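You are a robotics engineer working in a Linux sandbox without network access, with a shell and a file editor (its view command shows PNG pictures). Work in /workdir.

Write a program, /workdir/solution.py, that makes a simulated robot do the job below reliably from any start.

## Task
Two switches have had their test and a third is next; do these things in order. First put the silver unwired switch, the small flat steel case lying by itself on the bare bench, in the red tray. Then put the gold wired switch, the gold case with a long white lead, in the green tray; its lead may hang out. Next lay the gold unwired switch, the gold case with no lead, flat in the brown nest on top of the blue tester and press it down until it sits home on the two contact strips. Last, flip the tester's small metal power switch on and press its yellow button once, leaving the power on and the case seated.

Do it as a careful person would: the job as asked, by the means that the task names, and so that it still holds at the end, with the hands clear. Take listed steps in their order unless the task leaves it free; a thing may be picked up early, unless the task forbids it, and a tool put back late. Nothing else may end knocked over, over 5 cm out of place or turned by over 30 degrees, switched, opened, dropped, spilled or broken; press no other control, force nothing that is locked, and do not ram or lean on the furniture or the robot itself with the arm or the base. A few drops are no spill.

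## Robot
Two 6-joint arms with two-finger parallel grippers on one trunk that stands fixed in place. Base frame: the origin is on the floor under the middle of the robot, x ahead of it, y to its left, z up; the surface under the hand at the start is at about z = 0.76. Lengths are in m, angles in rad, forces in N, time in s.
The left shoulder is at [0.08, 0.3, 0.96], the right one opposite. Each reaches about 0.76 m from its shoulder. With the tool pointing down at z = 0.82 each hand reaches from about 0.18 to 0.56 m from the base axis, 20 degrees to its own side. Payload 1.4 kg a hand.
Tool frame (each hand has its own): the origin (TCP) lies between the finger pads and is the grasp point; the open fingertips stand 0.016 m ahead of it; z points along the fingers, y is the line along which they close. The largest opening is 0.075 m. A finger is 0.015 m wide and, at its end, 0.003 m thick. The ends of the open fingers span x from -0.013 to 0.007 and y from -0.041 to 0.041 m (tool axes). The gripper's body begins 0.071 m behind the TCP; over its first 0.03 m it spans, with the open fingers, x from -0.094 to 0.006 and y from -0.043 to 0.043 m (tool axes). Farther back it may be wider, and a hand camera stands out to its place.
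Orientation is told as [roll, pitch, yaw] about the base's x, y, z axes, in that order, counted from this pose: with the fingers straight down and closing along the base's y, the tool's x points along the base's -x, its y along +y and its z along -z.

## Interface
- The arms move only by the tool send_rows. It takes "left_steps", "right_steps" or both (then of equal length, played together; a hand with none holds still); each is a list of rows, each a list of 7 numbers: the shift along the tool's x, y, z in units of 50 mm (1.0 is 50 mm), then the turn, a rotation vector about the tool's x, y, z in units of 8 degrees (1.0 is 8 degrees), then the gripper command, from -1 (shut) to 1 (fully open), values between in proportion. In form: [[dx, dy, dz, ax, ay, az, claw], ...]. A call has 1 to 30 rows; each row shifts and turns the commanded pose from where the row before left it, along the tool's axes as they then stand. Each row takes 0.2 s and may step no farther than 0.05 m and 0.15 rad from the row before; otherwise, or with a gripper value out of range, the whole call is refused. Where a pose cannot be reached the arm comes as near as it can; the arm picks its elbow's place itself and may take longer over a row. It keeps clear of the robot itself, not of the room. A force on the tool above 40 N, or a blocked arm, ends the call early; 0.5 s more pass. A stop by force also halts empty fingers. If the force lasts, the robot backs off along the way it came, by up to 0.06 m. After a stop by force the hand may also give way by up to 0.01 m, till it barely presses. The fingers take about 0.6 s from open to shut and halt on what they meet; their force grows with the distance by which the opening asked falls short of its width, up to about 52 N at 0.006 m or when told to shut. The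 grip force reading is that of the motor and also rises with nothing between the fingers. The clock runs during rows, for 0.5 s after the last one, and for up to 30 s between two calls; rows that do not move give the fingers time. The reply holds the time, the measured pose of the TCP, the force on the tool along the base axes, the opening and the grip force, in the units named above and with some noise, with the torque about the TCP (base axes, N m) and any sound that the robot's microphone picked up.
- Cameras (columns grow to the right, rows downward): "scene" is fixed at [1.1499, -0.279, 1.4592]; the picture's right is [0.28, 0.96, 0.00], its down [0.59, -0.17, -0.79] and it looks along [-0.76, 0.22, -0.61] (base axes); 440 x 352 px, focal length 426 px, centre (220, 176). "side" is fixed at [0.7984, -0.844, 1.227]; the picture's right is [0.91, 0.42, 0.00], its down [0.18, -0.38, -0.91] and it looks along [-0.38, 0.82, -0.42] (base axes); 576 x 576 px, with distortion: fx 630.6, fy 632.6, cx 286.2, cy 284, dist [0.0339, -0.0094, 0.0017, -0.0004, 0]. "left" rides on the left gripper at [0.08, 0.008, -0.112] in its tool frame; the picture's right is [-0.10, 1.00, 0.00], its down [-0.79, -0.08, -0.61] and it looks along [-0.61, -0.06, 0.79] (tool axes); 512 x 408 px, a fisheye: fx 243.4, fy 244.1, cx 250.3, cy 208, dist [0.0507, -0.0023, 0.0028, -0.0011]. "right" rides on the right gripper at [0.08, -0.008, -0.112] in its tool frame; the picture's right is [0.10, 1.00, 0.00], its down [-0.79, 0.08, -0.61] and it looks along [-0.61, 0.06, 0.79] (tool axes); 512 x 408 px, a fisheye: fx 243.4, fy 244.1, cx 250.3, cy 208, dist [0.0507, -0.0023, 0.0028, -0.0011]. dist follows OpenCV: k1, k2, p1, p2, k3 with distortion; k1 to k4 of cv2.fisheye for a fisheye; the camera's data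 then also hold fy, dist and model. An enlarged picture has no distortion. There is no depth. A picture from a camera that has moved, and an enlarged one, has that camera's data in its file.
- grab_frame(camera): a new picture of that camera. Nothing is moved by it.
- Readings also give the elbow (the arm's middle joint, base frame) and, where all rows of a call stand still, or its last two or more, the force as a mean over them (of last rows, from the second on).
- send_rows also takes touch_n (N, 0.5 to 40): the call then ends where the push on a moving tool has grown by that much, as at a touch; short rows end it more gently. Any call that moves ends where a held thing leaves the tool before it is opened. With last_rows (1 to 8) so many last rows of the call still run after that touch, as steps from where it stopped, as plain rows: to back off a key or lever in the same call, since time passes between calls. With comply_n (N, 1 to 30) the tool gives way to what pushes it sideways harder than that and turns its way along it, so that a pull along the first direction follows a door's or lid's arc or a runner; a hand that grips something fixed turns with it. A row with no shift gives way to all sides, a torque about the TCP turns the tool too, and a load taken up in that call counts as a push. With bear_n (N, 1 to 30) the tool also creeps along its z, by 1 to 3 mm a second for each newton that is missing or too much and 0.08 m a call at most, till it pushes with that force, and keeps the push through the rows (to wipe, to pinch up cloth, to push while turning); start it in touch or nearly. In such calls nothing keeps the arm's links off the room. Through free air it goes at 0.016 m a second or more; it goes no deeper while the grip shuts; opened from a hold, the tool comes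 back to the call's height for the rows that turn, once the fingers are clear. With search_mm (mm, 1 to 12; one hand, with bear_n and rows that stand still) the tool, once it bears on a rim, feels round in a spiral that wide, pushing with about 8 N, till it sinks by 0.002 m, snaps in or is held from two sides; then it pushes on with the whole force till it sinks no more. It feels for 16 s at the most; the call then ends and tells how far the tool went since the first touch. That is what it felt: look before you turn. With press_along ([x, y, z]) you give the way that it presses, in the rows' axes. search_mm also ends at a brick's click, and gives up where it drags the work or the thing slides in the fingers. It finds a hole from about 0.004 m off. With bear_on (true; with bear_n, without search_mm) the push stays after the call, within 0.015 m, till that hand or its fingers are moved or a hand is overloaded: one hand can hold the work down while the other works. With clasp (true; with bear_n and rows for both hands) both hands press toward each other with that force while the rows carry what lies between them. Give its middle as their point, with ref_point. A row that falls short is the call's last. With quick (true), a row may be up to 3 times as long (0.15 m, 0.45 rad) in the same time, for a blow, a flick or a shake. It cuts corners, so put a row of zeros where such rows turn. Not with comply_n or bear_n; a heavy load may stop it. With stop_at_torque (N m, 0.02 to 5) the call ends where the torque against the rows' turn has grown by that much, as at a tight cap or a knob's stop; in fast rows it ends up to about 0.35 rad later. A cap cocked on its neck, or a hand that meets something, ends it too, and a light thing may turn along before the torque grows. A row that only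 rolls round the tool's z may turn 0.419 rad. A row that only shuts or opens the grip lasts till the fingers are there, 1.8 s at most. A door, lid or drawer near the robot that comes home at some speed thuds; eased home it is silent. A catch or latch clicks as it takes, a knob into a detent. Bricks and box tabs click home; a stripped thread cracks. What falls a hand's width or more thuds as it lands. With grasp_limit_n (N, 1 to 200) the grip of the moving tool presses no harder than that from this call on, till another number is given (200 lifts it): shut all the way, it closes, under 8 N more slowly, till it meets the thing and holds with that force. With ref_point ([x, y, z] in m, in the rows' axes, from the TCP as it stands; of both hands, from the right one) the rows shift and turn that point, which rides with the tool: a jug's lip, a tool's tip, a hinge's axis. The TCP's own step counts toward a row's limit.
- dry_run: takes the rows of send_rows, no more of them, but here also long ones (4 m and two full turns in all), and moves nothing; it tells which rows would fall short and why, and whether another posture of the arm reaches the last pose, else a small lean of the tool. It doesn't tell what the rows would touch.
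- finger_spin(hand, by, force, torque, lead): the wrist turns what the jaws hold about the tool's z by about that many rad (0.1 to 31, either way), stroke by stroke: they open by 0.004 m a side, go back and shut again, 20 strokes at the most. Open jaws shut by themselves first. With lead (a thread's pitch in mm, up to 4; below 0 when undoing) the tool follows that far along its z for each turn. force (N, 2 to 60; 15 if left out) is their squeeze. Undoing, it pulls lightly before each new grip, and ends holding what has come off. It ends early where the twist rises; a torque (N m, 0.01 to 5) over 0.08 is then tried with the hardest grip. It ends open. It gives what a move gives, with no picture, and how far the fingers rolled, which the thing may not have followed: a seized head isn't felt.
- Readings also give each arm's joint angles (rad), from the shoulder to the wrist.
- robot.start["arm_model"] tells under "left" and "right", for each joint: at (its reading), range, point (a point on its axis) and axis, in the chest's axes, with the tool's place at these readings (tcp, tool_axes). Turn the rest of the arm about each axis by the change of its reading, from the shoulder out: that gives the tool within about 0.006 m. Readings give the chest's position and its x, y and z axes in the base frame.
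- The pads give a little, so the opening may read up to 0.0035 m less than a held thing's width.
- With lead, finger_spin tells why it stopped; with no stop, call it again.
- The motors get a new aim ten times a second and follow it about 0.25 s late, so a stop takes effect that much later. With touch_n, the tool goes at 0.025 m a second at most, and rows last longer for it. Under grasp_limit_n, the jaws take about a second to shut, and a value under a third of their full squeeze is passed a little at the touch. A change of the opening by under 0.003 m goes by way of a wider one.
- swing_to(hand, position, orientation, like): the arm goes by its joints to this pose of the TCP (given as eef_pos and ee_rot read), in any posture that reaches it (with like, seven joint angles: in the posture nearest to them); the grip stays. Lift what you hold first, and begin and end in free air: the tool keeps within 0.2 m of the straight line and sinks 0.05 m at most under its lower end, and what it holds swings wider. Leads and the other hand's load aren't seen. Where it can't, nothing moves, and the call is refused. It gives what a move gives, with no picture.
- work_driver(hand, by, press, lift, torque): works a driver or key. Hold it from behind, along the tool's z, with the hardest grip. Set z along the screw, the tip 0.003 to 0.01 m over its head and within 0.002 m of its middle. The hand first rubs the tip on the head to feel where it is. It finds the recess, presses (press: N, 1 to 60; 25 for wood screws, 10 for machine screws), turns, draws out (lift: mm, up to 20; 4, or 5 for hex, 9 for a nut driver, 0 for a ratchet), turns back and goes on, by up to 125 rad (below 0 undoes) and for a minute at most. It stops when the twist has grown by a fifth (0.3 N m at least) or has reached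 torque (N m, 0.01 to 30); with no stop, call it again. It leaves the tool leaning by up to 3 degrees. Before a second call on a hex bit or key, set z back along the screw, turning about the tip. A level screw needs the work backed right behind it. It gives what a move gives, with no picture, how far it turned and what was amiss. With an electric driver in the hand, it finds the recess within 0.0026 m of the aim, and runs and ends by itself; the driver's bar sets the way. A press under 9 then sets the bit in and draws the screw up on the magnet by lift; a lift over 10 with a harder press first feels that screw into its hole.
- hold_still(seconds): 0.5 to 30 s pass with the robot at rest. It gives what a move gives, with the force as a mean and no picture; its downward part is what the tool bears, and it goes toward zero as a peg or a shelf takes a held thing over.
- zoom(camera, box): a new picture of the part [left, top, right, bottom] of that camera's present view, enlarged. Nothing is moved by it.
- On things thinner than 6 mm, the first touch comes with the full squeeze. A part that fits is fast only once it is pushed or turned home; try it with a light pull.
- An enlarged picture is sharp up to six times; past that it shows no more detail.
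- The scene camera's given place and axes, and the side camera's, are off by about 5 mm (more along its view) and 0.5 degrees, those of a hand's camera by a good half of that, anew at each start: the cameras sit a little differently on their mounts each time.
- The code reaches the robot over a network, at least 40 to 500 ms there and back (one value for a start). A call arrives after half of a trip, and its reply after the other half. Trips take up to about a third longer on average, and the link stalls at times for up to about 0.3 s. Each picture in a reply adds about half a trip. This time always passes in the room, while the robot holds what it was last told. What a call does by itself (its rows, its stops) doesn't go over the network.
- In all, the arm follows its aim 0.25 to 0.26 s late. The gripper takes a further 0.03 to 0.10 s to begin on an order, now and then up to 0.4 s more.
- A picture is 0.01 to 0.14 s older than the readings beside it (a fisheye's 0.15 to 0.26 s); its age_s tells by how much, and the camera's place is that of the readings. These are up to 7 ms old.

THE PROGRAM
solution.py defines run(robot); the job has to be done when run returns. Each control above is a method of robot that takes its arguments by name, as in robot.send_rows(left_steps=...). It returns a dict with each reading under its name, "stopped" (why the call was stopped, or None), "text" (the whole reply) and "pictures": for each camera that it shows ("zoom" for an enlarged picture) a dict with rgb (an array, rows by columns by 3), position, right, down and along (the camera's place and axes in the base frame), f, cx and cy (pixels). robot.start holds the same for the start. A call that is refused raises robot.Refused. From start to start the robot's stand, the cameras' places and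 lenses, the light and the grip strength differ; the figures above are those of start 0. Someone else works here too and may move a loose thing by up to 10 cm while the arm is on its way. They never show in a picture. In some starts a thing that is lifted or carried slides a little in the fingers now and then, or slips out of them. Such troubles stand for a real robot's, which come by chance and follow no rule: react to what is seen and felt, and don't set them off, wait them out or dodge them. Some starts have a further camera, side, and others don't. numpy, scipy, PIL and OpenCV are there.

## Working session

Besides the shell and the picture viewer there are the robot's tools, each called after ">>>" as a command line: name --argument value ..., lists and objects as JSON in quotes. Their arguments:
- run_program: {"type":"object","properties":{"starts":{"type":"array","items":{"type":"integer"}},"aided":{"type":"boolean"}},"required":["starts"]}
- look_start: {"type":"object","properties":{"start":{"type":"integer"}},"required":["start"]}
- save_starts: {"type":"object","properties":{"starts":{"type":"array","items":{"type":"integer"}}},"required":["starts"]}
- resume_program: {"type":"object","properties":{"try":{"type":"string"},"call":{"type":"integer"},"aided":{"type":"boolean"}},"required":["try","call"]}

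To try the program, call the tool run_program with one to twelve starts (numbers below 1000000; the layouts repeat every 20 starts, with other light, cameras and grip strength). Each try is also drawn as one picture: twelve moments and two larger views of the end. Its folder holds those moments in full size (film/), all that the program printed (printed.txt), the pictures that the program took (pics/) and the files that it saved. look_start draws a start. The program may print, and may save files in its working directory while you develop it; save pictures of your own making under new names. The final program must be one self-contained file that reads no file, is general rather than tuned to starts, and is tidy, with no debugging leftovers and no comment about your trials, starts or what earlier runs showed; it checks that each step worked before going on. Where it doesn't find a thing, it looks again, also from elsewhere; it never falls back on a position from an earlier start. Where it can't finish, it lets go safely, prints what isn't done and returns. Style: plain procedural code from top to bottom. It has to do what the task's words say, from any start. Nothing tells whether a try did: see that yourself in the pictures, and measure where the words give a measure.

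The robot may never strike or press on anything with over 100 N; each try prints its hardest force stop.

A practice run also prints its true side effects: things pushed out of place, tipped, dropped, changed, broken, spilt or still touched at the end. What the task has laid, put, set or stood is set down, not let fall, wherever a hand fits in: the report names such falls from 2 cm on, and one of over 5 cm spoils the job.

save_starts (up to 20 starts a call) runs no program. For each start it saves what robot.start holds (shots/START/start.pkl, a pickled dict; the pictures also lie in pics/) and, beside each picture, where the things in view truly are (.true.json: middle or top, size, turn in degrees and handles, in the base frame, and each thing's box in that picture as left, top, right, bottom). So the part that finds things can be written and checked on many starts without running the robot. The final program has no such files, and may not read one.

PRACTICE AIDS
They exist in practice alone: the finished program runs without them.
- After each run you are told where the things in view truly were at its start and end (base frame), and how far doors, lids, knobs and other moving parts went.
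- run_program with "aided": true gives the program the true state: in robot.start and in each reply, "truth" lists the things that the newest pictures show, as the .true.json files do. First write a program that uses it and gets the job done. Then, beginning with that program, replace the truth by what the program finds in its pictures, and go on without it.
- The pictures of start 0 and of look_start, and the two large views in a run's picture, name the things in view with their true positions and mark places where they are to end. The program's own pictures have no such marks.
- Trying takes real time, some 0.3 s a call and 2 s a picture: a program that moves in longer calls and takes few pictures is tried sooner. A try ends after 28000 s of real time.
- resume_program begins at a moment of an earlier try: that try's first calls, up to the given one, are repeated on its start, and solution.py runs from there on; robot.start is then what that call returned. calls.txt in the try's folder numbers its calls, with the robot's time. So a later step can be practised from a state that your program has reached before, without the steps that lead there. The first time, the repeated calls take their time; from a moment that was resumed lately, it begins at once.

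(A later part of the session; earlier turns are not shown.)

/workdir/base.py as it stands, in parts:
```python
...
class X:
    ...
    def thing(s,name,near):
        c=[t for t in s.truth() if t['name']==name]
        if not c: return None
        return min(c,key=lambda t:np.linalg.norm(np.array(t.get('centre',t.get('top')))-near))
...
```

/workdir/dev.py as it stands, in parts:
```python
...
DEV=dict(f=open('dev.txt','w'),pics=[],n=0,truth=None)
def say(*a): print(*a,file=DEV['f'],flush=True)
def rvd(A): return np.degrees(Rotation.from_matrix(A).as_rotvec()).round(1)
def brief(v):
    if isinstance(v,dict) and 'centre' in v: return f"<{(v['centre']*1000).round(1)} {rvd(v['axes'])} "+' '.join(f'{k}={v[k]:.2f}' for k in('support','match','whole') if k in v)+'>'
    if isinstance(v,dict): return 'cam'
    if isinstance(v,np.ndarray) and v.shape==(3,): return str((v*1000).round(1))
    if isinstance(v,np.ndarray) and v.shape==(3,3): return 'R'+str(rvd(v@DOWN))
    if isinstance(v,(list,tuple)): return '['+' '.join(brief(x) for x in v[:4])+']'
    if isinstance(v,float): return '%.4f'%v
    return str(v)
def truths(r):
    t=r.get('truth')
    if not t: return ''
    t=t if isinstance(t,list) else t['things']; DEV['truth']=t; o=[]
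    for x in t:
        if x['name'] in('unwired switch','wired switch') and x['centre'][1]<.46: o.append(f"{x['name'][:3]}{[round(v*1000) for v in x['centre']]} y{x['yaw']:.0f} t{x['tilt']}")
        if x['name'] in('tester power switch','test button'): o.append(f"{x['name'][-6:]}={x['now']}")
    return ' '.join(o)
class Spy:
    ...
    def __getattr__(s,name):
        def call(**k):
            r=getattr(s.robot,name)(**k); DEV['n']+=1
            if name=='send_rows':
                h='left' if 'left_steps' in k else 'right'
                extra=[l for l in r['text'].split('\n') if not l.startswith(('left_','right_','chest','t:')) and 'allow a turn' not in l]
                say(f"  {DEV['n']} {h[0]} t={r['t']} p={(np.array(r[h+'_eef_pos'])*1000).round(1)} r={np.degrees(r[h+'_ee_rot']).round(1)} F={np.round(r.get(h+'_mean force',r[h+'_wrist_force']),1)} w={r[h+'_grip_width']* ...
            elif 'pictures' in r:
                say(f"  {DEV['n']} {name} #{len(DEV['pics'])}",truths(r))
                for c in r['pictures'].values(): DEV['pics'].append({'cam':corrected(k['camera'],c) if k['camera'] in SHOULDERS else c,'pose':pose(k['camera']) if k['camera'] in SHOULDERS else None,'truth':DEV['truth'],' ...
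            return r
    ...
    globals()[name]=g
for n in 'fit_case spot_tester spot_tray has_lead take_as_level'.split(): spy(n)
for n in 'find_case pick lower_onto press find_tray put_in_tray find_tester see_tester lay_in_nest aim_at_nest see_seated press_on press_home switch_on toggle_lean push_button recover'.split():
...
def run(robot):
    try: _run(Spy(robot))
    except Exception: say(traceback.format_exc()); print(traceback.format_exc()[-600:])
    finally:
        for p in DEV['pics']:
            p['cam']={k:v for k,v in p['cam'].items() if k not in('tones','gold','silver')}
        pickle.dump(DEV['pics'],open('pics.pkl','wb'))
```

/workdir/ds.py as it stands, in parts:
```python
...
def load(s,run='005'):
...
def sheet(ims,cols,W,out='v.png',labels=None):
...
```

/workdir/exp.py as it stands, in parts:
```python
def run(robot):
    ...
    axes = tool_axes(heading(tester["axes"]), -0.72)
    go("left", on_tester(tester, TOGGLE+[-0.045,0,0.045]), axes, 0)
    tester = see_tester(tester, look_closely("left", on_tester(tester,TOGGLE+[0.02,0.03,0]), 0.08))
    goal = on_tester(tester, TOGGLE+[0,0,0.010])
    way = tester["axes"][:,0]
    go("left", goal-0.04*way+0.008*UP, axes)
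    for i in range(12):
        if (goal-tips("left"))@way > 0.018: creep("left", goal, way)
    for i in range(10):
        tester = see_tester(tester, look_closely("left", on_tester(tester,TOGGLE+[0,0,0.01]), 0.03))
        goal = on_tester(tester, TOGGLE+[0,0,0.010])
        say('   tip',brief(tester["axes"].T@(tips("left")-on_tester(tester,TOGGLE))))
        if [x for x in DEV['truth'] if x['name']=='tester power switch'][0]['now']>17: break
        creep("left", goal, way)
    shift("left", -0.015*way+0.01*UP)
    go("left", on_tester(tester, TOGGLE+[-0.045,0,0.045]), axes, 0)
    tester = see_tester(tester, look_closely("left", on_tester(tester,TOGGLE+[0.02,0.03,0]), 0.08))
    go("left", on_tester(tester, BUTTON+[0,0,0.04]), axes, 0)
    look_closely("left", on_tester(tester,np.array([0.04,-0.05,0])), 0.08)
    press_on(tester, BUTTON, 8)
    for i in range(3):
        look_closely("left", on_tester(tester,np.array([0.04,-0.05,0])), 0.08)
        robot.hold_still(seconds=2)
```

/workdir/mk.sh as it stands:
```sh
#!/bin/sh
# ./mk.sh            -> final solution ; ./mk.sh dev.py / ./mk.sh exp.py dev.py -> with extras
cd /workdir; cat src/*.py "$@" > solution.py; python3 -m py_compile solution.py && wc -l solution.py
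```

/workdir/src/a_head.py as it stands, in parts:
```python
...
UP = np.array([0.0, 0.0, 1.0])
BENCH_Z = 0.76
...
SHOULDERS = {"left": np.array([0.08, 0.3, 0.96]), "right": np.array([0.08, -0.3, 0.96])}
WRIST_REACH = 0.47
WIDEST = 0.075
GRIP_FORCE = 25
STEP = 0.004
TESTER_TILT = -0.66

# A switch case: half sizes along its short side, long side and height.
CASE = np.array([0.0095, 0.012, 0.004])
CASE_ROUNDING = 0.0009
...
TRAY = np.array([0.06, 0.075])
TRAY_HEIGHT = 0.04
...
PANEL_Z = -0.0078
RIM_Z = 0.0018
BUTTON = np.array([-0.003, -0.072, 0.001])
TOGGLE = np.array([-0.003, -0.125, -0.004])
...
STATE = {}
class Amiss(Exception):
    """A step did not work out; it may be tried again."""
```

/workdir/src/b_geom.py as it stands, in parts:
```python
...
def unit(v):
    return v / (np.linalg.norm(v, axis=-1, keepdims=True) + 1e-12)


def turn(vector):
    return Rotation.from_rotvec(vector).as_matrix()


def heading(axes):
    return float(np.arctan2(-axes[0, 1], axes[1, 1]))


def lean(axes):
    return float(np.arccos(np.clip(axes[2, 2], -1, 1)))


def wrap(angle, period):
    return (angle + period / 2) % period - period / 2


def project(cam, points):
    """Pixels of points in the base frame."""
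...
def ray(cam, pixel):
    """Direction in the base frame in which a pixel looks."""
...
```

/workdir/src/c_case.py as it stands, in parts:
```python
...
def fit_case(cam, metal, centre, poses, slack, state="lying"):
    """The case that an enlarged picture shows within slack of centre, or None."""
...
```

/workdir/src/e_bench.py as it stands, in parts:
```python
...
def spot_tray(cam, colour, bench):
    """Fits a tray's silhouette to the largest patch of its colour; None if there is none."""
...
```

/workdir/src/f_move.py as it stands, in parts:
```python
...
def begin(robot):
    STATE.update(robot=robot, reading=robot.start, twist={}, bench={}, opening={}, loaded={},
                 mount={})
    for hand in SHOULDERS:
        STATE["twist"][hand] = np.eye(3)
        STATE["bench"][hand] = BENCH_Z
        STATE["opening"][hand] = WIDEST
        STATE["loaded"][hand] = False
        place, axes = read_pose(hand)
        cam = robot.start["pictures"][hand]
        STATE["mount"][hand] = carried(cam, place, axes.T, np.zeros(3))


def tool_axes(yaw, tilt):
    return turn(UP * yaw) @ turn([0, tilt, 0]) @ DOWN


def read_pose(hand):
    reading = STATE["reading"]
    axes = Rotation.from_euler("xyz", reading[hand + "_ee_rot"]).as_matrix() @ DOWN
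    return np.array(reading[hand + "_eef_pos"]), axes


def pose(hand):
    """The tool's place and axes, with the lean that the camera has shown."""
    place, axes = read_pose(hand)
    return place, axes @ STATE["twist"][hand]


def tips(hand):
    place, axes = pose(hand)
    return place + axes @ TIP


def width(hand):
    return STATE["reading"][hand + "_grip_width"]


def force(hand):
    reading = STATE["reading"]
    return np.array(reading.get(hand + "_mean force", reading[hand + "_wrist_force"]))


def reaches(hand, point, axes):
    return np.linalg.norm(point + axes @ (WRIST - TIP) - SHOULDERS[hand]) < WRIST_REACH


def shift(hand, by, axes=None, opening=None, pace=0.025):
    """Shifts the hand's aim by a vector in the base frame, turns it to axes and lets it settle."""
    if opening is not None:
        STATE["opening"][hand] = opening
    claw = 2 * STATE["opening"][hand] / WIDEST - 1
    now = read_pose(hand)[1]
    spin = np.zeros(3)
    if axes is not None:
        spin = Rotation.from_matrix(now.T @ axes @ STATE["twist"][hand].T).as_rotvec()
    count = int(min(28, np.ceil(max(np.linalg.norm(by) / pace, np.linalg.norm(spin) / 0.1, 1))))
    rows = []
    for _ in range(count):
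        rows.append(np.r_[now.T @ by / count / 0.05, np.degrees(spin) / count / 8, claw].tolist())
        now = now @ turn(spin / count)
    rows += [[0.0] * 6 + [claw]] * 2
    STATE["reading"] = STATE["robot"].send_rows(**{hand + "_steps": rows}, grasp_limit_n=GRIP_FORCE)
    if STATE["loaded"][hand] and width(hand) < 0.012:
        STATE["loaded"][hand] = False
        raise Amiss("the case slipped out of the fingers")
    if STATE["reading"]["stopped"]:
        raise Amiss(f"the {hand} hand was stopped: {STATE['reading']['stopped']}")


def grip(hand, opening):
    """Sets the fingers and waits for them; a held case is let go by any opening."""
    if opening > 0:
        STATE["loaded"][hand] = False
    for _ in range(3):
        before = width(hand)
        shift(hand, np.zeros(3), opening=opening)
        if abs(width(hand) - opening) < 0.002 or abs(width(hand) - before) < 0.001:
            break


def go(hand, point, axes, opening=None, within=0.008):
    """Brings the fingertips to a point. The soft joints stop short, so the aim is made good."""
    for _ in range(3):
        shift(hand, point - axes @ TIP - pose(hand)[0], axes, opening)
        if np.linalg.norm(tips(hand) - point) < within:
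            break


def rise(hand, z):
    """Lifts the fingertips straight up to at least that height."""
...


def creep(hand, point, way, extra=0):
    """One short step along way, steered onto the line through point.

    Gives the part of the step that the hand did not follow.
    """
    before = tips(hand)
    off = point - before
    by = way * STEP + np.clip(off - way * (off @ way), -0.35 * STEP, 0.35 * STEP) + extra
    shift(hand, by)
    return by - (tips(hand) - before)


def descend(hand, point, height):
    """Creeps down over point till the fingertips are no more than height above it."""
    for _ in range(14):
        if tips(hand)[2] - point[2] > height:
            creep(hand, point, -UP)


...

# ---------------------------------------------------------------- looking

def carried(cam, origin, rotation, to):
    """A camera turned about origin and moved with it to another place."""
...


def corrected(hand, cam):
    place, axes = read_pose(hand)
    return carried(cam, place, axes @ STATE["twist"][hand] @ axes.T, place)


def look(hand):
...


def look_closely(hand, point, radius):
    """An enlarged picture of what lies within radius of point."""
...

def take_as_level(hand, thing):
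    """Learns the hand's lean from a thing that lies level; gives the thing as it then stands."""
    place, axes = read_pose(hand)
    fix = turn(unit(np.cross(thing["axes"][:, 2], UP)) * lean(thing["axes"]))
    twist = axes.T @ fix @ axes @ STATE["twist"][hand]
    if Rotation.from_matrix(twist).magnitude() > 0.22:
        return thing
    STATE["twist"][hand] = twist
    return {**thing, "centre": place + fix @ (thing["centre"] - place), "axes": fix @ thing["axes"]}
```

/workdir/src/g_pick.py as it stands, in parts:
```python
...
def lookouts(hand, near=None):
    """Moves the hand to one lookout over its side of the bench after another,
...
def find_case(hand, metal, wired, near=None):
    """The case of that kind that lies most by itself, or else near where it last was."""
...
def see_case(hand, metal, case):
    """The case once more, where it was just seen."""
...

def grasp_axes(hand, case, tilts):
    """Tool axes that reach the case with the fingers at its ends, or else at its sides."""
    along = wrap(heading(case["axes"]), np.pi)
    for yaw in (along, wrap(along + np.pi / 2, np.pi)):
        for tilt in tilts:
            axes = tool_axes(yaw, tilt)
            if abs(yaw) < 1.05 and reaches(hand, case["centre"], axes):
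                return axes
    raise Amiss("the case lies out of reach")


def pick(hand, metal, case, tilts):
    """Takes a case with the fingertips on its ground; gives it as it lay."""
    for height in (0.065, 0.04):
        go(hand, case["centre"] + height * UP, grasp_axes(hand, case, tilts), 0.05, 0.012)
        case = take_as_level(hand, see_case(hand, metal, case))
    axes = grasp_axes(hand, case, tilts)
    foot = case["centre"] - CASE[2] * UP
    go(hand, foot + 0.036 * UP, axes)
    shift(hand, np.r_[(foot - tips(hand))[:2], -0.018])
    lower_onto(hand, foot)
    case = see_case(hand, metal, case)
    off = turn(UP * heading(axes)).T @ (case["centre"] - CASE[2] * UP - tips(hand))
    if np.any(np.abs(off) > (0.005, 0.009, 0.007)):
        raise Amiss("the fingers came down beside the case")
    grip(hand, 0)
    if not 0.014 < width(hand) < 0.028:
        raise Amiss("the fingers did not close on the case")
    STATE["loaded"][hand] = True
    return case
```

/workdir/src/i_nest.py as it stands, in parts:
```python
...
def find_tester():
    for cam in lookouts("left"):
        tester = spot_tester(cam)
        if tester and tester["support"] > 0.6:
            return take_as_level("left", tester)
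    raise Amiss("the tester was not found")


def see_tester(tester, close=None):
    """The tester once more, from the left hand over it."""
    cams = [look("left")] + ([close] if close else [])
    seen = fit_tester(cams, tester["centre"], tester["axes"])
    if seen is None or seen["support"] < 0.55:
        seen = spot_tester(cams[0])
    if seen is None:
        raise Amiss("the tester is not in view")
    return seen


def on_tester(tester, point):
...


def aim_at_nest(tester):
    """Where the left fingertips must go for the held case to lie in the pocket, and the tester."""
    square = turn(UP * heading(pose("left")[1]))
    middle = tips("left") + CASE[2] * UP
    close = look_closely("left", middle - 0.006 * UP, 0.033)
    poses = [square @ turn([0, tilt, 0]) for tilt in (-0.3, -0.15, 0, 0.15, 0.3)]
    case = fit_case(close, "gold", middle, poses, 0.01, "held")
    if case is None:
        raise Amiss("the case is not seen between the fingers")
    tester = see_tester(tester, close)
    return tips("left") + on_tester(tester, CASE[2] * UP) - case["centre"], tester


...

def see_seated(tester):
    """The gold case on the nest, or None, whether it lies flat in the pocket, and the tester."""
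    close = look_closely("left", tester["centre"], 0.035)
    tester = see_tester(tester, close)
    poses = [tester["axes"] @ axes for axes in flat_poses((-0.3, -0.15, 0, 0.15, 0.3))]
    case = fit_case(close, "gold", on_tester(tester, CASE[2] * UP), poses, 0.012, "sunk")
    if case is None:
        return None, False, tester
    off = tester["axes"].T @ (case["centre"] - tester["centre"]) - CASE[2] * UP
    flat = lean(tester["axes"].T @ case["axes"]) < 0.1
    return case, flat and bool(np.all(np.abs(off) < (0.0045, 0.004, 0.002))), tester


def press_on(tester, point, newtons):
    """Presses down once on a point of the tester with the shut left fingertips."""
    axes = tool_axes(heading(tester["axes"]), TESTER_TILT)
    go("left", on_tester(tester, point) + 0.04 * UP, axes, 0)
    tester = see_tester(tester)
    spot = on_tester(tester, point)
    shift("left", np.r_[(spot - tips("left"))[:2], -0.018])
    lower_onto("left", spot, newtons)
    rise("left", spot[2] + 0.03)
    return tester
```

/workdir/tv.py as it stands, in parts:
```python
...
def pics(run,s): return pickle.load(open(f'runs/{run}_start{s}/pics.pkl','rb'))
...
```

```bash
cd /workdir && python3 - <<'E'
s=open('src/f_move.py').read()
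a=s.index("def shift("); b=s.index("def grip(")
s=s[:a]+'''def play(hand, rows):
    """Sends rows of shifts and turns in the tool's axes (m, rad) and lets the hand settle."""
    claw = 2 * STATE["opening"][hand] / WIDEST - 1
    scale = np.r_[[0.05] * 3, [np.radians(8)] * 3]
    steps = [[*(row / scale).tolist(), claw] for row in [*rows, np.zeros(6), np.zeros(6)]]
    STATE["reading"] = STATE["robot"].send_rows(**{hand + "_steps": steps}, grasp_limit_n=GRIP_FORCE)
    if STATE["loaded"][hand] and width(hand) < 0.012:
        STATE["loaded"][hand] = False
        raise Amiss("the case slipped out of the fingers")
    if STATE["reading"]["stopped"]:
        raise Amiss(f"the {hand} hand was stopped: {STATE['reading']['stopped']}")


def shift(hand, by, axes=None, opening=None, pace=0.025):
    """Shifts the hand's aim by a vector in the base frame and turns it to axes."""
    if opening is not None:
        STATE["opening"][hand] = float(opening)
    now = read_pose(hand)[1]
    spin = np.zeros(3)
    if axes is not None:
        spin = Rotation.from_matrix(now.T @ axes @ STATE["twist"][hand].T).as_rotvec()
    count = int(min(28, np.ceil(max(np.linalg.norm(by) / pace, np.linalg.norm(spin) / 0.1, 1))))
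    play(hand, [np.r_[(now @ turn(spin * i / count)).T @ by, spin] / count for i in range(count)])


'''+s[b:]
a=s.index("def creep("); b=s.index("# ---------------------------------------------------------------- looking")
s=s[:a]+'''def creep(hand, point, way, step=STEP):
    """One short step along way, steered onto the line through point; gives how far it got."""
    before = tips(hand)
    off = point - before
    shift(hand, way * step + np.clip(0.8 * (off - way * (off @ way)), -0.3 * step, 0.3 * step))
    return (tips(hand) - before) @ way


def descend(hand, point, height):
    """Creeps down over point till the fingertips are at that height above it."""
    for _ in range(14):
        left = tips(hand)[2] - point[2] - height
        if left > 0.0008:
            creep(hand, point, -UP, min(STEP, left))


def lower_onto(hand, point):
    """Lowers the fingertips over point till something bears them."""
    lag, free = 0.0, None
    for _ in range(30):
        gone = creep(hand, point, -UP)
        lag += STEP - gone
        push = force(hand)[2]
        if gone > 0.7 * STEP:
            lag, free = 0.0, min(push, 3)
        if push > 10 or (free is not None and lag > 0.005 and push > free + 1.5):
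            return
        if tips(hand)[2] < point[2] - 0.014:
            break
    raise Amiss("nothing was felt under the fingers")


def press(hand, newtons):
    """From a touch, presses straight down once with about that force; gives the force felt."""
    row = np.r_[read_pose(hand)[1].T @ GIVE_PER_NEWTON, np.zeros(3)]
    play(hand, [row] * newtons)
    felt = force(hand)[2]
    play(hand, [-row] * (newtons + 1))
    return felt


'''+s[b:]
open('src/f_move.py','w').write(s)
s=open('src/a_head.py').read()
s=s.replace("TESTER_TILT = -0.66\n","""TESTER_TILT = -0.66
# The joints are soft: how far the aim must pass a thing for each newton straight down on it.
GIVE_PER_NEWTON = np.array([-0.003, 0.0, -0.0066])
""")
open('src/a_head.py','w').write(s)
s=open('src/g_pick.py').read()
s=s.replace('''    foot = case["centre"] - CASE[2] * UP
    go(hand''','''    # The fingers slant, so their tips go a little past the case's middle.
    to_foot = turn(UP * heading(axes)) @ [0.0025, 0, -CASE[2]]
    foot = case["centre"] + to_foot
    go(hand''').replace('''(case["centre"] - CASE[2] * UP - tips(hand))''','''(case["centre"] + to_foot - tips(hand))''').replace("0.05, 0.012)","0.044, 0.012)")
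open('src/g_pick.py','w').write(s)
s=open('src/i_nest.py').read()
a=s.index("def aim_at_nest("); b=s.index("def see_seated")
s=s[:a]+'''def aim_at_nest(tester, distances):
    """Where the left fingertips must go for the held case to lie in the pocket, and the tester.

    The case's distance from the camera is hard to see, so distances gathers it from every look.
    """
    square = turn(UP * heading(pose("left")[1]))
    middle = tips("left") + CASE[2] * UP
    close = look_closely("left", middle - 0.006 * UP, 0.033)
    poses = [square @ turn([0, tilt, 0]) for tilt in (-0.3, -0.15, 0, 0.15, 0.3)]
    case = fit_case(close, "gold", middle, poses, 0.01, "held")
    if case is None:
        raise Amiss("the case is not seen between the fingers")
    distances.append(np.linalg.norm(case["centre"] - close["position"]))
    centre = close["position"] + unit(case["centre"] - close["position"]) * np.median(distances[-3:])
    tester = see_tester(tester, close)
    return tips("left") + on_tester(tester, CASE[2] * UP) - centre, tester


def lay_in_nest(tester):
    """Carries the held case over the nest, steers it down to the pocket and lets go.

    The fingers would jam in the pocket, so they open just above its rim.
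    """
    axes = tool_axes(heading(tester["axes"]), TESTER_TILT)
    rise("left", tester["centre"][2] + 0.02)
    go("left", tester["centre"] + 0.035 * UP, axes)
    tester = take_as_level("left", see_tester(tester))
    axes = tool_axes(heading(tester["axes"]), TESTER_TILT)
    distances = []
    for _ in range(5):
        goal, tester = aim_at_nest(tester, distances)
        go("left", goal + 0.042 * UP, axes)
        shift("left", np.r_[(goal - tips("left"))[:2], -0.012])
        for height in (0.024, 0.016):
            descend("left", goal, height + 0.003)
            goal, tester = aim_at_nest(tester, distances)
        descend("left", goal, RIM_Z + 0.002)
        if np.all(np.abs(goal + (RIM_Z + 0.002) * UP - tips("left")) < 0.0015):
            grip("left", width("left") + 0.006)
            if width("left") > 2 * CASE[1] + 0.002:
                rise("left", goal[2] + 0.03)
                return tester
            grip("left", 0)
            STATE["loaded"]["left"] = True
        rise("left", goal[2] + 0.025)
    raise Amiss("the case could not be brought over the pocket")


'''+s[b:]
s=s.replace('''    lower_onto("left", spot, newtons)
''','''    lower_onto("left", spot)
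    press("left", newtons)
''')
open('src/i_nest.py','w').write(s)
s=open('exp.py').read()
s=s.replace("UP, 15)","UP, 12)").replace("BUTTON, 8)","BUTTON, 6)").replace("range(10):","range(14):")
open('exp.py','w').write(s)
s=open('dev.py').read()
s=s.replace("if x['name'] in('unwired switch','wired switch') and x['centre'][1]<.46:","if x['name'] in('unwired switch','wired switch') and x['centre'][1]<.46 and (x['centre'][1]>.08)==(hand=='left'):")
s=s.replace("def truths(r):","def truths(r,hand):").replace("truths(r))","truths(r,k.get('camera')))")
s=s.replace("""if x['name'] in('tester power switch','test button'): o""","""if x['name'] in('tester power switch','test button') and abs(x['now']-(-18 if 'sw' in x['name'] else 0))>1e-4: o""")
s=s.replace("print(traceback.format_exc()[-600:])","print(traceback.format_exc()[-150:])")
open('dev.py','w').write(s)
E
./mk.sh exp.py dev.py
```

```text
937 solution.py
```

>>> run_program --starts '[1]' --aided true

```text
start 1: the program ran to its end; ended at 112 s after 84 calls; force stops 0; side effects: none; picture: runs/009_start1/film.png
truly, at the start (base frame, m): unwired switch middle [0.55, -0.13, 0.764], turned -90.0 degrees; red parts tray top [0.43, -0.05, 0.763], turned -90.0 degrees; wired switch middle [0.57, -0.24, 0.764], turned -90.0 degrees; green parts tray top [0.43, -0.3, 0.763], turned -90.0 degrees; unwired switch middle [0.51, 0.33, 0.764], turned -90.0 degrees; tester nest top [0.65, 0.332, 0.83], turned -90.0 degrees; tester power switch middle [0.643, 0.207, 0.839], turned to -18.0 degrees (shut -18.0, open 18.0); test button middle [0.647, 0.26, 0.827], slid to -0.0 (shut 0.0, open 0.004); parts tray middle [0.43, -0.3, 0.78], turned -90.0 degrees; parts tray middle [0.43, -0.05,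 0.78], turned -90.0 degrees; cooling fan switch middle [0.66, -0.086, 0.852], turned to -18.0 degrees (shut -18.0, open 18.0); switch lead middle [0.699, -0.141, 0.812]; wired switch middle [0.464, 0.649, 0.843], turned -47.0 degrees; heat dial middle [0.664, -0.031, 0.845], turned to 0.0 degrees (shut 0.0, open 180.0); switch bunch middle [0.623, 0.63, 0.789], turned -90.0 degrees; switch bunch middle [0.686, 0.582, 0.805], turned -90.0 degrees
truly, at the end (base frame, m): unwired switch middle [0.55, -0.13, 0.764], turned -90.0 degrees; red parts tray top [0.43, -0.05, 0.763], turned -90.0 degrees; wired switch middle [0.57, -0.24, 0.764], turned -90.0 degrees; green parts tray top [0.43, -0.3, 0.763], turned -90.0 degrees; unwired switch middle [0.617, 0.336, 0.831], turned -92.0 degrees; tester nest top [0.65, 0.332, 0.83], turned -90.0 degrees; tester power switch middle [0.643, 0.207, 0.839], turned to -18.0 degrees (shut -18.0, open 18.0); test button middle [0.647, 0.26, 0.827], slid to -0.0 (shut 0.0, open 0.004); parts tray middle [0.43, -0.3, 0.78], turned -90.0 degrees; heat dial middle [0.664, -0.031, 0.845], turned to 0.0 degrees (shut 0.0, open 180.0); parts tray middle [0.43, -0.05, 0.78], turned -90.0 degrees; cooling fan switch middle [0.66, -0.086, 0.852], turned to -18.0 degrees (shut -18.0, open 18.0); switch lead middle [0.699, -0.141, 0.812]; mains cable middle [0.923, 0.015, 0.766]; switch bunch middle [0.686, 0.582, 0.805], turned -90.0 degrees; switch bunch middle [0.829, 0.535, 0.782], turned -90.0 degrees
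truly, parts that move: tester power switch turns from -18 (shut) to 18 (open) degrees: -18 at the start, -18 to -18 on the way, -18 at the end; test button slides from 0 (shut) to 4 (open) mm: -0 at the start, -0 to -0 on the way, -0 at the end; cooling fan switch turns from -18 (shut) to 18 (open) degrees: -18 at the start, -18 to -18 on the way, -18 at the end; heat dial turns from 0 (shut) to 180 (open) degrees: 0 at the start, 0 to 0 on the way, 0 at the end
     ~^^^^^^^^
  File "solution.py", line 768, in see_tester
    raise Amiss("the tester is not in view")
<run_path>.Amiss: the tester is not in view
```

```bash
cd /workdir && cat > lg.sh <<'E'
#!/bin/sh
# lg.sh RUN START FROMPATTERN [N]
grep -v "^> see_t\|^= see_t\|^> aim\|File\|\^\|~~\|^    " runs/$1_start$2/dev.txt | awk -v p="$3" '$0~p{f=1} f' | sed 's/ t=[0-9.]*//; s/  */ /g; s/support=/s/g; s/match=/m/g' | head -n ${4:-200} | cut -c1-150
E
chmod +x lg.sh; ./lg.sh 009 1 "> lay_in" | grep -v "zoom #" | tail -n 62
```

```text
 37 l p=[648.4 331.4 862.8] r=[ 9. -35.6 -10.5] F=[ 7.1 -0.4 0.3] w=23.0 
 38 l p=[647.7 332.6 858.6] r=[ 9. -35.7 -10.5] F=[ 7.4 -0.4 0.6] w=23.0 
 39 l p=[647.1 332.4 855.3] r=[ 9. -35.7 -10.5] F=[ 7.8 -0.5 0.1] w=23.0 
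 40 l p=[648.6 332.5 855.3] r=[ 9.1 -36.1 -10.6] F=[ 4.2 -0.4 1. ] w=23.0 
 41 l p=[649.4 332.7 854.4] r=[ 9.2 -36.4 -10.6] F=[ 3.7 -0.4 1.1] w=23.0 
 42 l p=[648. 333. 849.8] r=[ 9.1 -36.3 -10.6] F=[ 5.2 -0.4 0.8] w=23.0 
 43 l p=[648. 333.1 849.7] r=[ 9.2 -36.2 -10.9] F=[-3.3 -0.5 -0.1] w=28.8 
 44 l p=[645.2 333.3 870.1] r=[ 8.9 -35. -10.7] F=[ 0.2 -0.5 -3. ] w=28.8 
 45 l p=[646. 333.1 887.1] r=[ 9. -35.2 -10.8] F=[-2.2 -0.3 -2.9] w=28.8 
= lay_in_nest <[647.8 332. 828.9] [ 0. -0.1 -6.5] s0.68>
> see_seated <[647.8 332. 828.9] [ 0. -0.1 -6.5] s0.68>
 47 grab_frame #14 unw[650, 333, 834] y-90 t0
= fit_case <[637.4 334.8 839.9] [-0.2 -0.2 -7.5] s0.94 m0.91>
= see_seated [<[637.4 334.8 839.9] [-0.2 -0.2 -7.5] s0.94 m0.91> False <[647.4 331.3 829.3] [ 0. -0. -6.6] s0.73>]
> press_on <[647.4 331.3 829.3] [ 0. -0. -6.6] s0.73> [0. 0. 8.] 12
 48 l p=[640.8 333.3 895.8] r=[ 9.1 -36.2 -10.6] F=[ 8.4 -0.1 0.3] w=2.3 
 49 grab_frame #15 unw[650, 333, 834] y-90 t0
 50 l p=[641.5 330.7 884.7] r=[ 9.2 -36.7 -10.8] F=[4.8 0.6 1.8] w=0.0 
> lower_onto left [647.7 328.7 836.9]
 51 l p=[641.4 330.2 881.6] r=[ 9.2 -36.8 -10.8] F=[3.6 0.5 1.6] w=0.0 
 52 l p=[640.7 329.8 877. ] r=[ 9.2 -36.8 -10.7] F=[5.2 0.8 1. ] w=0.0 
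 53 l p=[641.1 329.4 875.8] r=[ 9.2 -37. -10.7] F=[0.3 0.6 0.8] w=0.0 
 54 l p=[641. 329.2 872.7] r=[ 9.2 -37.1 -10.8] F=[0.1 0.4 1.1] w=0.0 
 55 l p=[642.3 328.9 870.9] r=[ 9.3 -37.5 -10.8] F=[2.8 0.2 2. ] w=0.0 
 56 l p=[640.8 329. 867.3] r=[ 9.3 -37.4 -10.8] F=[1. 0.2 1.8] w=0.0 
 57 l p=[640.9 329.7 865. ] r=[ 9.3 -37.5 -10.8] F=[0.7 0. 2.4] w=0.0 
 58 l p=[640.3 329.2 861.4] r=[ 9.3 -37.5 -10.8] F=[0.5 0.2 2.3] w=0.0 
 59 l p=[641. 329.1 858.5] r=[ 9.4 -37.7 -10.8] F=[0.3 0.3 2.5] w=0.0 
 60 l p=[640.9 329.4 853.5] r=[ 9.4 -37.6 -10.8] F=[-0.7 -0.1 2.2] w=0.0 
 61 l p=[642.7 330.1 852.3] r=[ 9.5 -38.1 -10.8] F=[2. 0.1 2.4] w=0.0 
 62 l p=[645.6 329.9 851.7] r=[ 9.8 -39. -11. ] F=[4.7 0.6 3.6] w=0.0 
 63 l p=[646. 329.5 851.3] r=[ 9.9 -39.5 -11.2] F=[5. 0.4 5.1] w=0.0 
> press left 12
 64 l p=[654.8 330.2 840.4] r=[ 14.3 -52. -14.2] F=[-3.4 -0.9 14.8] w=0.0 
 65 l p=[641.4 329.1 844.2] r=[ 9.3 -37.9 -10.8] F=[-8. -0. 0.] w=0.0 
= press 14.8200
 66 l p=[638.1 329.2 872.6] r=[ 8.7 -35.8 -10.4] F=[ 0.6 0.6 -2.7] w=0.0 
 67 l p=[637.9 329.2 890. ] r=[ 8.7 -35.8 -10.4] F=[ 3. 0.3 -2.6] w=0.0 
= press_on <[647.7 328.7 828.9] [-0.1 0.1 -6.7] s0.95>
> see_seated <[647.4 331.3 829.3] [ 0. -0. -6.6] s0.73>
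 69 grab_frame #17 unw[617, 336, 831] y-92 t90
= fit_case <[681.6 327.4 820.7] [-1.9 -5. -9.1] s0.97 m0.75>
= see_seated [<[681.6 327.4 820.7] [-1.9 -5. -9.1] s0.97 m0.75> False <[647.8 328.3 829.3] [ 0.1 -0.1 -6.8] s0.73>]
 70 l p=[580.5 211.6 891.1] r=[ 9.6 -39.6 -10.8] F=[ 7.4 -1.5 -0.2] w=0.0 
 72 grab_frame #19 unw[617, 336, 831] y-92 t90
 73 l p=[594.1 202.5 866. ] r=[ 9.5 -39.8 -11. ] F=[-7.2 2.9 -0.2] w=0.0 
 74 l p=[600.7 201.2 866.9] r=[ 9.5 -40.4 -10.9] F=[-7.2 2. 0.4] w=0.0 
 75 l p=[604.7 201. 865.8] r=[ 9.4 -40.6 -10.9] F=[-7.5 1.8 0.2] w=0.0 
 76 l p=[609.7 200.5 864.6] r=[ 9.3 -40.7 -10.8] F=[-8.9 2.1 -0.1] w=0.0 
 77 l p=[613.3 200.6 864. ] r=[ 9.3 -40.7 -10.7] F=[-7.4 1.7 0. ] w=0.0 
 78 l p=[617.1 199.5 862.4] r=[ 9.3 -40.7 -10.7] F=[-7. 1.9 0.1] w=0.0 
 79 l p=[621.8 199.1 861.9] r=[ 9.3 -40.7 -10.7] F=[-7.3 1.1 0.3] w=0.0 
 81 grab_frame #21 unw[617, 336, 831] y-92 t90
= spot_tester <[661.6 321.9 831.3] [ 2.8 -1.1 -2.4] s0.45>
 tip [-23.5 1.1 26.8]
 82 l p=[626.5 198.8 860.6] r=[ 9.3 -40.7 -10.7] F=[-8.8 1.6 -0.3] w=0.0 
 84 grab_frame #23 unw[617, 336, 831] y-92 t90
= spot_tester None
! see_tester the tester is not in view
Traceback (most recent call last):
<run_path>.Amiss: the tester is not in view
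```

```bash
cd /workdir && cat > show.py <<'E'
from tv import *
import sys
P=pics(sys.argv[1],sys.argv[2]); ii=[int(a) for a in sys.argv[5:]]
sheet([P[i]['cam']['rgb'] for i in ii],int(sys.argv[3]),int(sys.argv[4]),labels=ii)
E
python3 show.py 009 1 3 440 13 16 18 19 20 21
```

```text
(no output)
```

View /workdir/v.png

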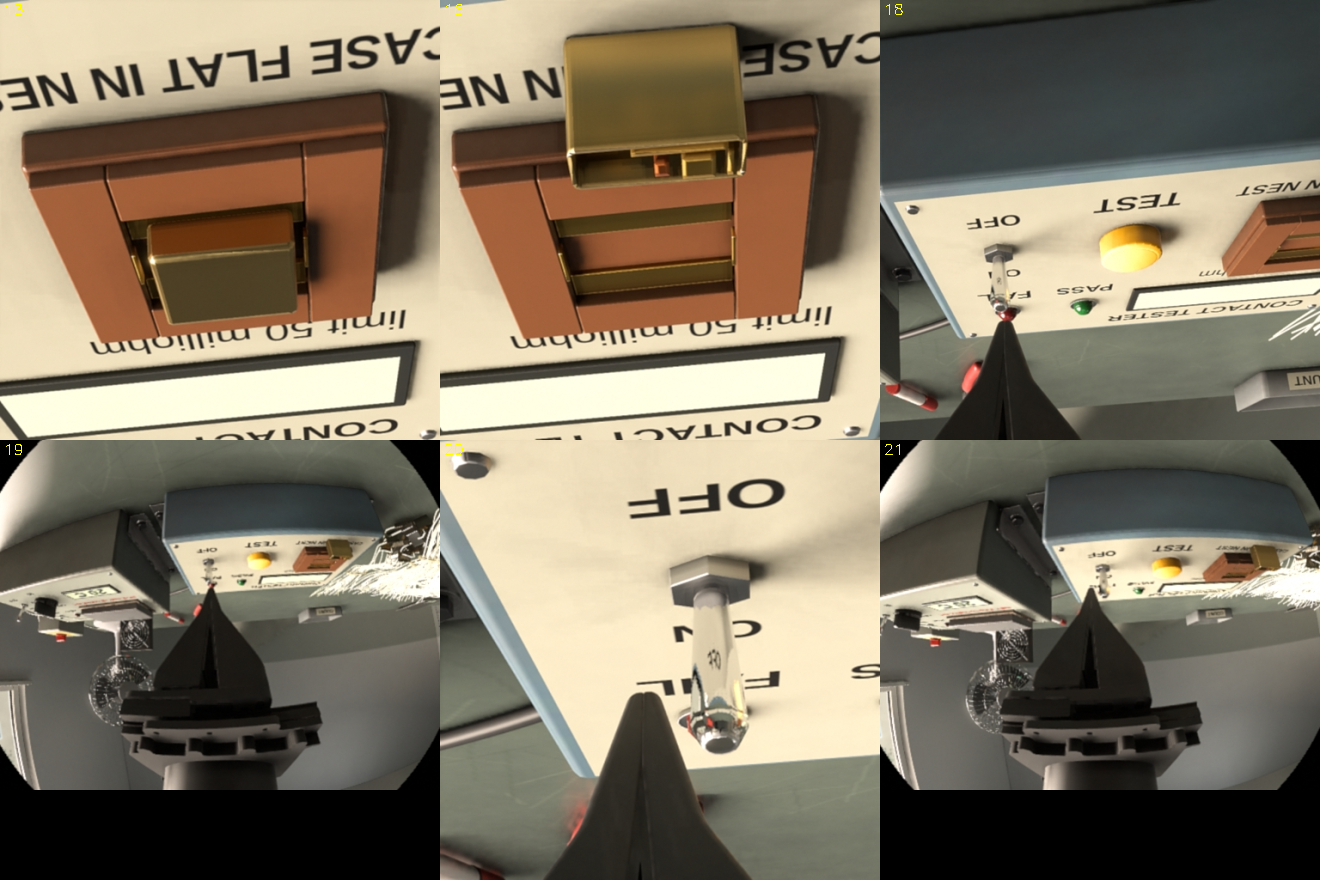

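```bash
cd /workdir && cat > t10.py <<'E'
from tv import *
DOWN=np.diag([-1.,1,-1])
ims=[]
for s in range(0,20,2):
    S=pickle.load(open(f'shots/{s}/start.pkl','rb'))
    for h in('left','right'):
        c=S['pictures'][h]; c={**c,**{k:np.array(c[k]) for k in('position','right','down','along')}}
        R=Rotation.from_euler('xyz',S[h+'_ee_rot']).as_matrix()@DOWN; p=np.array(S[h+'_eef_pos']); w=S[h+'_grip_width']
        for sy in(-1,1):
            u,v=project(c,p+R@[.004,sy*(w/2+.001),.016]); U,V=int(round(u)),int(round(v))
            m=c['rgb'][V-16:V+24,U-20:U+20].astype(float); m=(255*(m/255)**.7).astype(np.uint8)
            m=cv2.resize(m,None,fx=4,fy=4,interpolation=cv2.INTER_NEAREST); cv2.circle(m,(int((u-U+20.5)*4),int((v-V+16.5)*4)),2,(255,0,255),-1); ims.append(m)
sheet(ims,8,160)
E
python3 t10.py
```

```text
(no output)
```

View /workdir/v.png

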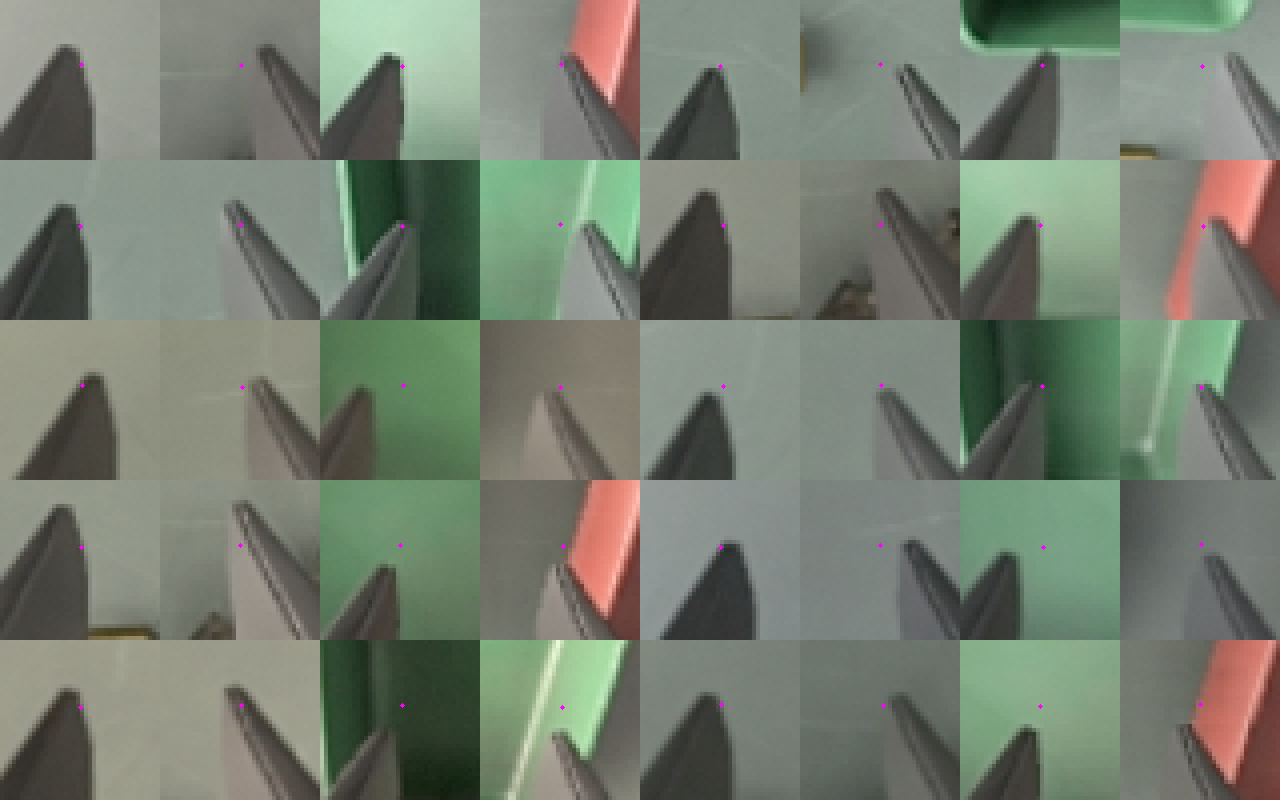

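```bash
cd /workdir && python3 - <<'E'
s=open('src/f_move.py').read()
s=s.replace('''loaded={},
                 mount={})''','''loaded={},
                 mount={}, offset={})''').replace('''        STATE["loaded"][hand] = False
        place, axes''','''        STATE["loaded"][hand] = False
        STATE["offset"][hand] = np.zeros(3)
        place, axes''')
s=s.replace('''    return carried(cam, place, axes @ STATE["twist"][hand] @ axes.T, place)
''','''    true_axes = axes @ STATE["twist"][hand]
    return carried(cam, place, true_axes @ axes.T, place + true_axes @ STATE["offset"][hand])
''')
s=s.replace('''def take_as_level(''','''def find_fingertips(hand):
    """Learns where the hand's camera truly sits, from where it shows the open fingertips."""
    across = pose(hand)[1][:, 1] * (width(hand) + FINGER_END)
    opened = look_closely(hand, tips(hand), 0.056)
    grip(hand, 0)
    shut = look_closely(hand, tips(hand), 0.056)
    pixels = [spot_fingertip(opened, shut, tips(hand) + side * across) for side in (-0.5, 0.5)]
    if any(pixel is None for pixel in pixels):
        return
    rays = np.array([ray(opened, pixel) for pixel in pixels])
    lengths = np.linalg.lstsq(rays.T * [-1, 1], across, rcond=None)[0]
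    off = tips(hand) - opened["position"] - lengths @ rays / 2
    if np.linalg.norm(off) < 0.013:
        STATE["offset"][hand] = pose(hand)[1].T @ off


def correct(hand, fix, thing):
    """Turns the hand's axes by fix, if that is plausible; gives a seen thing as it then stands."""
    place, axes = read_pose(hand)
    twist = axes.T @ fix @ axes @ STATE["twist"][hand]
    if Rotation.from_matrix(twist).magnitude() > 0.25:
        return thing
    STATE["twist"][hand] = twist
    return {**thing, "centre": place + fix @ (thing["centre"] - place), "axes": fix @ thing["axes"]}


def take_as_level(''')
a=s.index("def take_as_level(")
s=s[:a]+'''def take_as_level(hand, thing):
    """Learns the hand's lean from a thing that lies level."""
    return correct(hand, turn(unit(np.cross(thing["axes"][:, 2], UP)) * lean(thing["axes"])), thing)


def take_as_still(hand, before, thing):
    """Learns the hand's heading from a thing that it has seen from two places."""
    moved = (thing["seen from"] - before["seen from"])[:2]
    seemed = moved + (before["centre"] - thing["centre"])[:2]
    if np.linalg.norm(moved) < 0.07 or abs(np.linalg.norm(seemed) - np.linalg.norm(moved)) > 0.015:
        return thing
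    angle = np.arctan2(moved[1], moved[0]) - np.arctan2(seemed[1], seemed[0])
    return correct(hand, turn(UP * wrap(angle, 2 * np.pi)), thing)


'''
open('src/f_move.py','w').write(s)
s=open('src/a_head.py').read()
s=s.replace("WIDEST = 0.075\n","WIDEST = 0.075\nFINGER_END = 0.0045\n")
open('src/a_head.py','w').write(s)
s=open('src/e_bench.py').read()
s+='''def spot_fingertip(cam, without, point):
    """The pixel of a fingertip near point, found by what another picture shows without it."""
    edges = [np.linalg.norm(np.gradient(cv2.GaussianBlur(c["rgb"].astype(np.float32), (0, 0), 1.5),
                                        axis=(0, 1)), axis=(0, -1)) for c in (cam, without)]
    new = edges[0] - 1.3 * cv2.dilate(edges[1], np.ones((3, 3))) > 1.5
    scale = cam["f"] / np.linalg.norm(point - cam["position"])
    v, u = np.indices(new.shape)
    middle = project(cam, point)
    new &= (np.abs(u - middle[0]) < 0.016 * scale) & (np.abs(v - middle[1] - 0.004 * scale) < 0.016 * scale)
    labels, count = ndimage.label(new, np.ones((3, 3)))
    sizes = np.bincount(labels.ravel())
    finger = new & (sizes[labels] > 60)
    if not finger.any():
        return None
    end = finger & (v < v[finger].min() + 0.0015 * scale)
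    return np.array([u[end].mean(), v[finger].min() + 2.0])


'''
open('src/e_bench.py','w').write(s)

s=open('src/i_nest.py').read()
s=s.replace('''            return take_as_level("left", tester)
    raise''','''            return take_as_level("left", {**tester, "seen from": pose("left")[0]})
    raise''')
s=s.replace('''    if seen is None:
        raise Amiss("the tester is not in view")
    return seen
''','''    if seen is None or seen["support"] < 0.5:
        raise Amiss("the tester is not in view")
    return {**seen, "seen from": pose("left")[0]}
''')
s=s.replace('''    tester = take_as_level("left", see_tester(tester))
    axes''','''    tester = take_as_still("left", tester, take_as_level("left", see_tester(tester)))
    axes''')
open('src/i_nest.py','w').write(s)
open('src/h_tray.py','w').write('''# ---------------------------------------------------------------- the trays

def see_tray(colour):
    return spot_tray(look("right"), colour, STATE["bench"]["right"])


def find_tray(colour, near=None):
    """A tray seen whole; a glimpse of it tells where to look next."""
    for cam in lookouts("right", near):
        tray = spot_tray(cam, colour, STATE["bench"]["right"])
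        if tray and tray["whole"] < 0.8:
            next(lookouts("right", tray["centre"] - (0.02, 0, 0)))
            tray = see_tray(colour)
        if tray and tray["whole"] > 0.5:
            return tray
    raise Amiss(f"the {colour} tray was not found")


def put_in_tray(colour, tray):
    """Carries the held case just over the tray's rim and sets it down in the middle."""
    clear = STATE["bench"]["right"] + TRAY_HEIGHT + 0.015
    for _ in range(4):
        rise("right", clear)
        over = np.r_[tray["centre"][:2], clear + 0.008]
        go("right", over, reaching_axes("right", over - TRAY_HEIGHT * UP, 0, RIGHT_TILTS), within=0.02)
        tray = see_tray(colour) or find_tray(colour, tray["centre"])
        if np.linalg.norm((tray["centre"] - tips("right"))[:2]) < 0.015:
            shift("right", np.r_[(tray["centre"] - tips("right"))[:2], -0.02])
            lower_onto("right", tray["centre"] + 0.003 * UP)
            place = tips("right") + CASE[2] * UP
            grip("right", width("right") + 0.012)
            rise("right", clear + 0.02)
            return tray, place
    raise Amiss(f"the hand did not get over the {colour} tray")


def lies_in(tray, case):
    off = tray["axes"].T @ (case["centre"] - tray["centre"])
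    return bool(np.all(np.abs(off[:2]) < TRAY) and off[2] < TRAY_HEIGHT - 0.01)


''')
s=open('src/g_pick.py').read()
a=s.index("def grasp_axes"); b=s.index("def pick(")
s=s[:a]+'''def reaching_axes(hand, point, yaw, tilts):
    for tilt in tilts:
        if reaches(hand, point, tool_axes(yaw, tilt)):
            return tool_axes(yaw, tilt)
    raise Amiss("the place is out of reach")


def grasp_axes(hand, case, tilts):
    """Tool axes that reach the case with the fingers at its ends, or else at its sides."""
    along = wrap(heading(case["axes"]), np.pi)
    yaw = along if abs(along) < 1.05 else wrap(along + np.pi / 2, np.pi)
    return reaching_axes(hand, case["centre"], yaw, tilts)


'''+s[b:]
s=s.replace('''    axes = grasp_axes(hand, case, tilts)
    # The''','''    if abs(case["centre"][2] - BENCH_Z) < 0.025:
        STATE["bench"][hand] = case["centre"][2] - CASE[2]
    axes = grasp_axes(hand, case, tilts)
    # The''')
open('src/g_pick.py','w').write(s)
s=open('src/a_head.py').read()
s=s.replace("TESTER_TILT = -0.66\n","TESTER_TILT = -0.66\nRIGHT_TILTS = (-0.5, -0.56, -0.62, -0.68)\n")
open('src/a_head.py','w').write(s)
s=open('dev.py').read()
s=s.replace("has_lead take_as_level'","has_lead take_as_level take_as_still'")
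open('dev.py','w').write(s)
E
cat > exp.py <<'E'
def run(robot):
    begin(robot)
    for h in SHOULDERS:
        find_fingertips(h); say('offset',h,brief(STATE['offset'][h]))
    try:
        for metal,wired,colour in (("silver",False,"red"),("gold",True,"green")):
            tray = find_tray(colour)
            case = pick("right",metal,find_case("right",metal,wired),RIGHT_TILTS)
            tray, place = put_in_tray(colour,tray)
            case = see_case("right",metal,{"centre":place,"axes":np.eye(3)}); say('IN',lies_in(tray,case))
    except Amiss as e: say('FAILED',e)
    t0 = find_tester()
    go("left", t0["centre"] + 0.04*UP, tool_axes(0,TESTER_TILT), 0)
    tester = take_as_still("left", t0, take_as_level("left", see_tester(t0)))
    P=np.array([-0.003,-0.042,PANEL_Z])
    for r in (0.55,0.8,1.05):
        axes = tool_axes(heading(tester["axes"]), TESTER_TILT)
        go("left", on_tester(tester,P)+0.04*UP, axes, 0)
        tester = see_tester(tester); spot=on_tester(tester,P)
        shift("left", np.r_[(spot - tips("left"))[:2], -0.018])
        descend("left", spot, 0.0015)
        now=read_pose("left")[1]; done=[]
        for i in range(5):
            tester=see_tester(tester); say('TIP',r,i,brief(tester["axes"].T@(tips("left")-on_tester(tester,P))),rvd(tester['axes']),brief(tips("left")),force("left"))
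            if i==4: break
            rows=[]
            for k in range(3):
                spin=now.T@np.array([0,np.radians(1.2),0]); rows.append(np.r_[now.T@np.array([-r,0,-1])*.0066,spin]); now=now@turn(spin)
            play("left",rows); done+=rows
        play("left",[np.r_[-turn(w[3:]).T@w[:3],-w[3:]] for w in done[::-1]])
        rise("left",spot[2]+0.03)
    axes = tool_axes(heading(tester["axes"]), -0.72)
    G=TOGGLE+[-0.001,0,0.011]
    go("left", on_tester(tester,G)+0.045*UP, axes, 0.02)
    tester=see_tester(tester); spot=on_tester(tester,G)
    look_closely("left", on_tester(tester,TOGGLE+[0.02,0.03,0]), 0.07)
    shift("left", np.r_[(spot - tips("left"))[:2], -0.02])
    descend("left",spot,0)
    look_closely("left", spot, 0.03)
    grip("left",0)
    look_closely("left", spot, 0.03)
    for i in range(10):
        shift("left", tester["axes"]@[0.004,0,0.002])
        if i%2: look_closely("left", spot, 0.03)
        if i%2 and [x for x in DEV['truth'] if x['name']=='tester power switch'][0]['now']>17.5: break
    grip("left",0.02)
    rise("left",spot[2]+0.04)
    go("left", on_tester(tester,G)+0.045*UP, axes)
    look_closely("left", on_tester(tester,TOGGLE+[0.02,0.03,0]), 0.07)
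    tester=press_on(tester, BUTTON, 6)
    for i in range(2):
        look_closely("left", on_tester(tester,np.array([0.04,-0.05,0])), 0.07)
        robot.hold_still(seconds=2)
E
./mk.sh exp.py dev.py
```

```text
1056 solution.py
```

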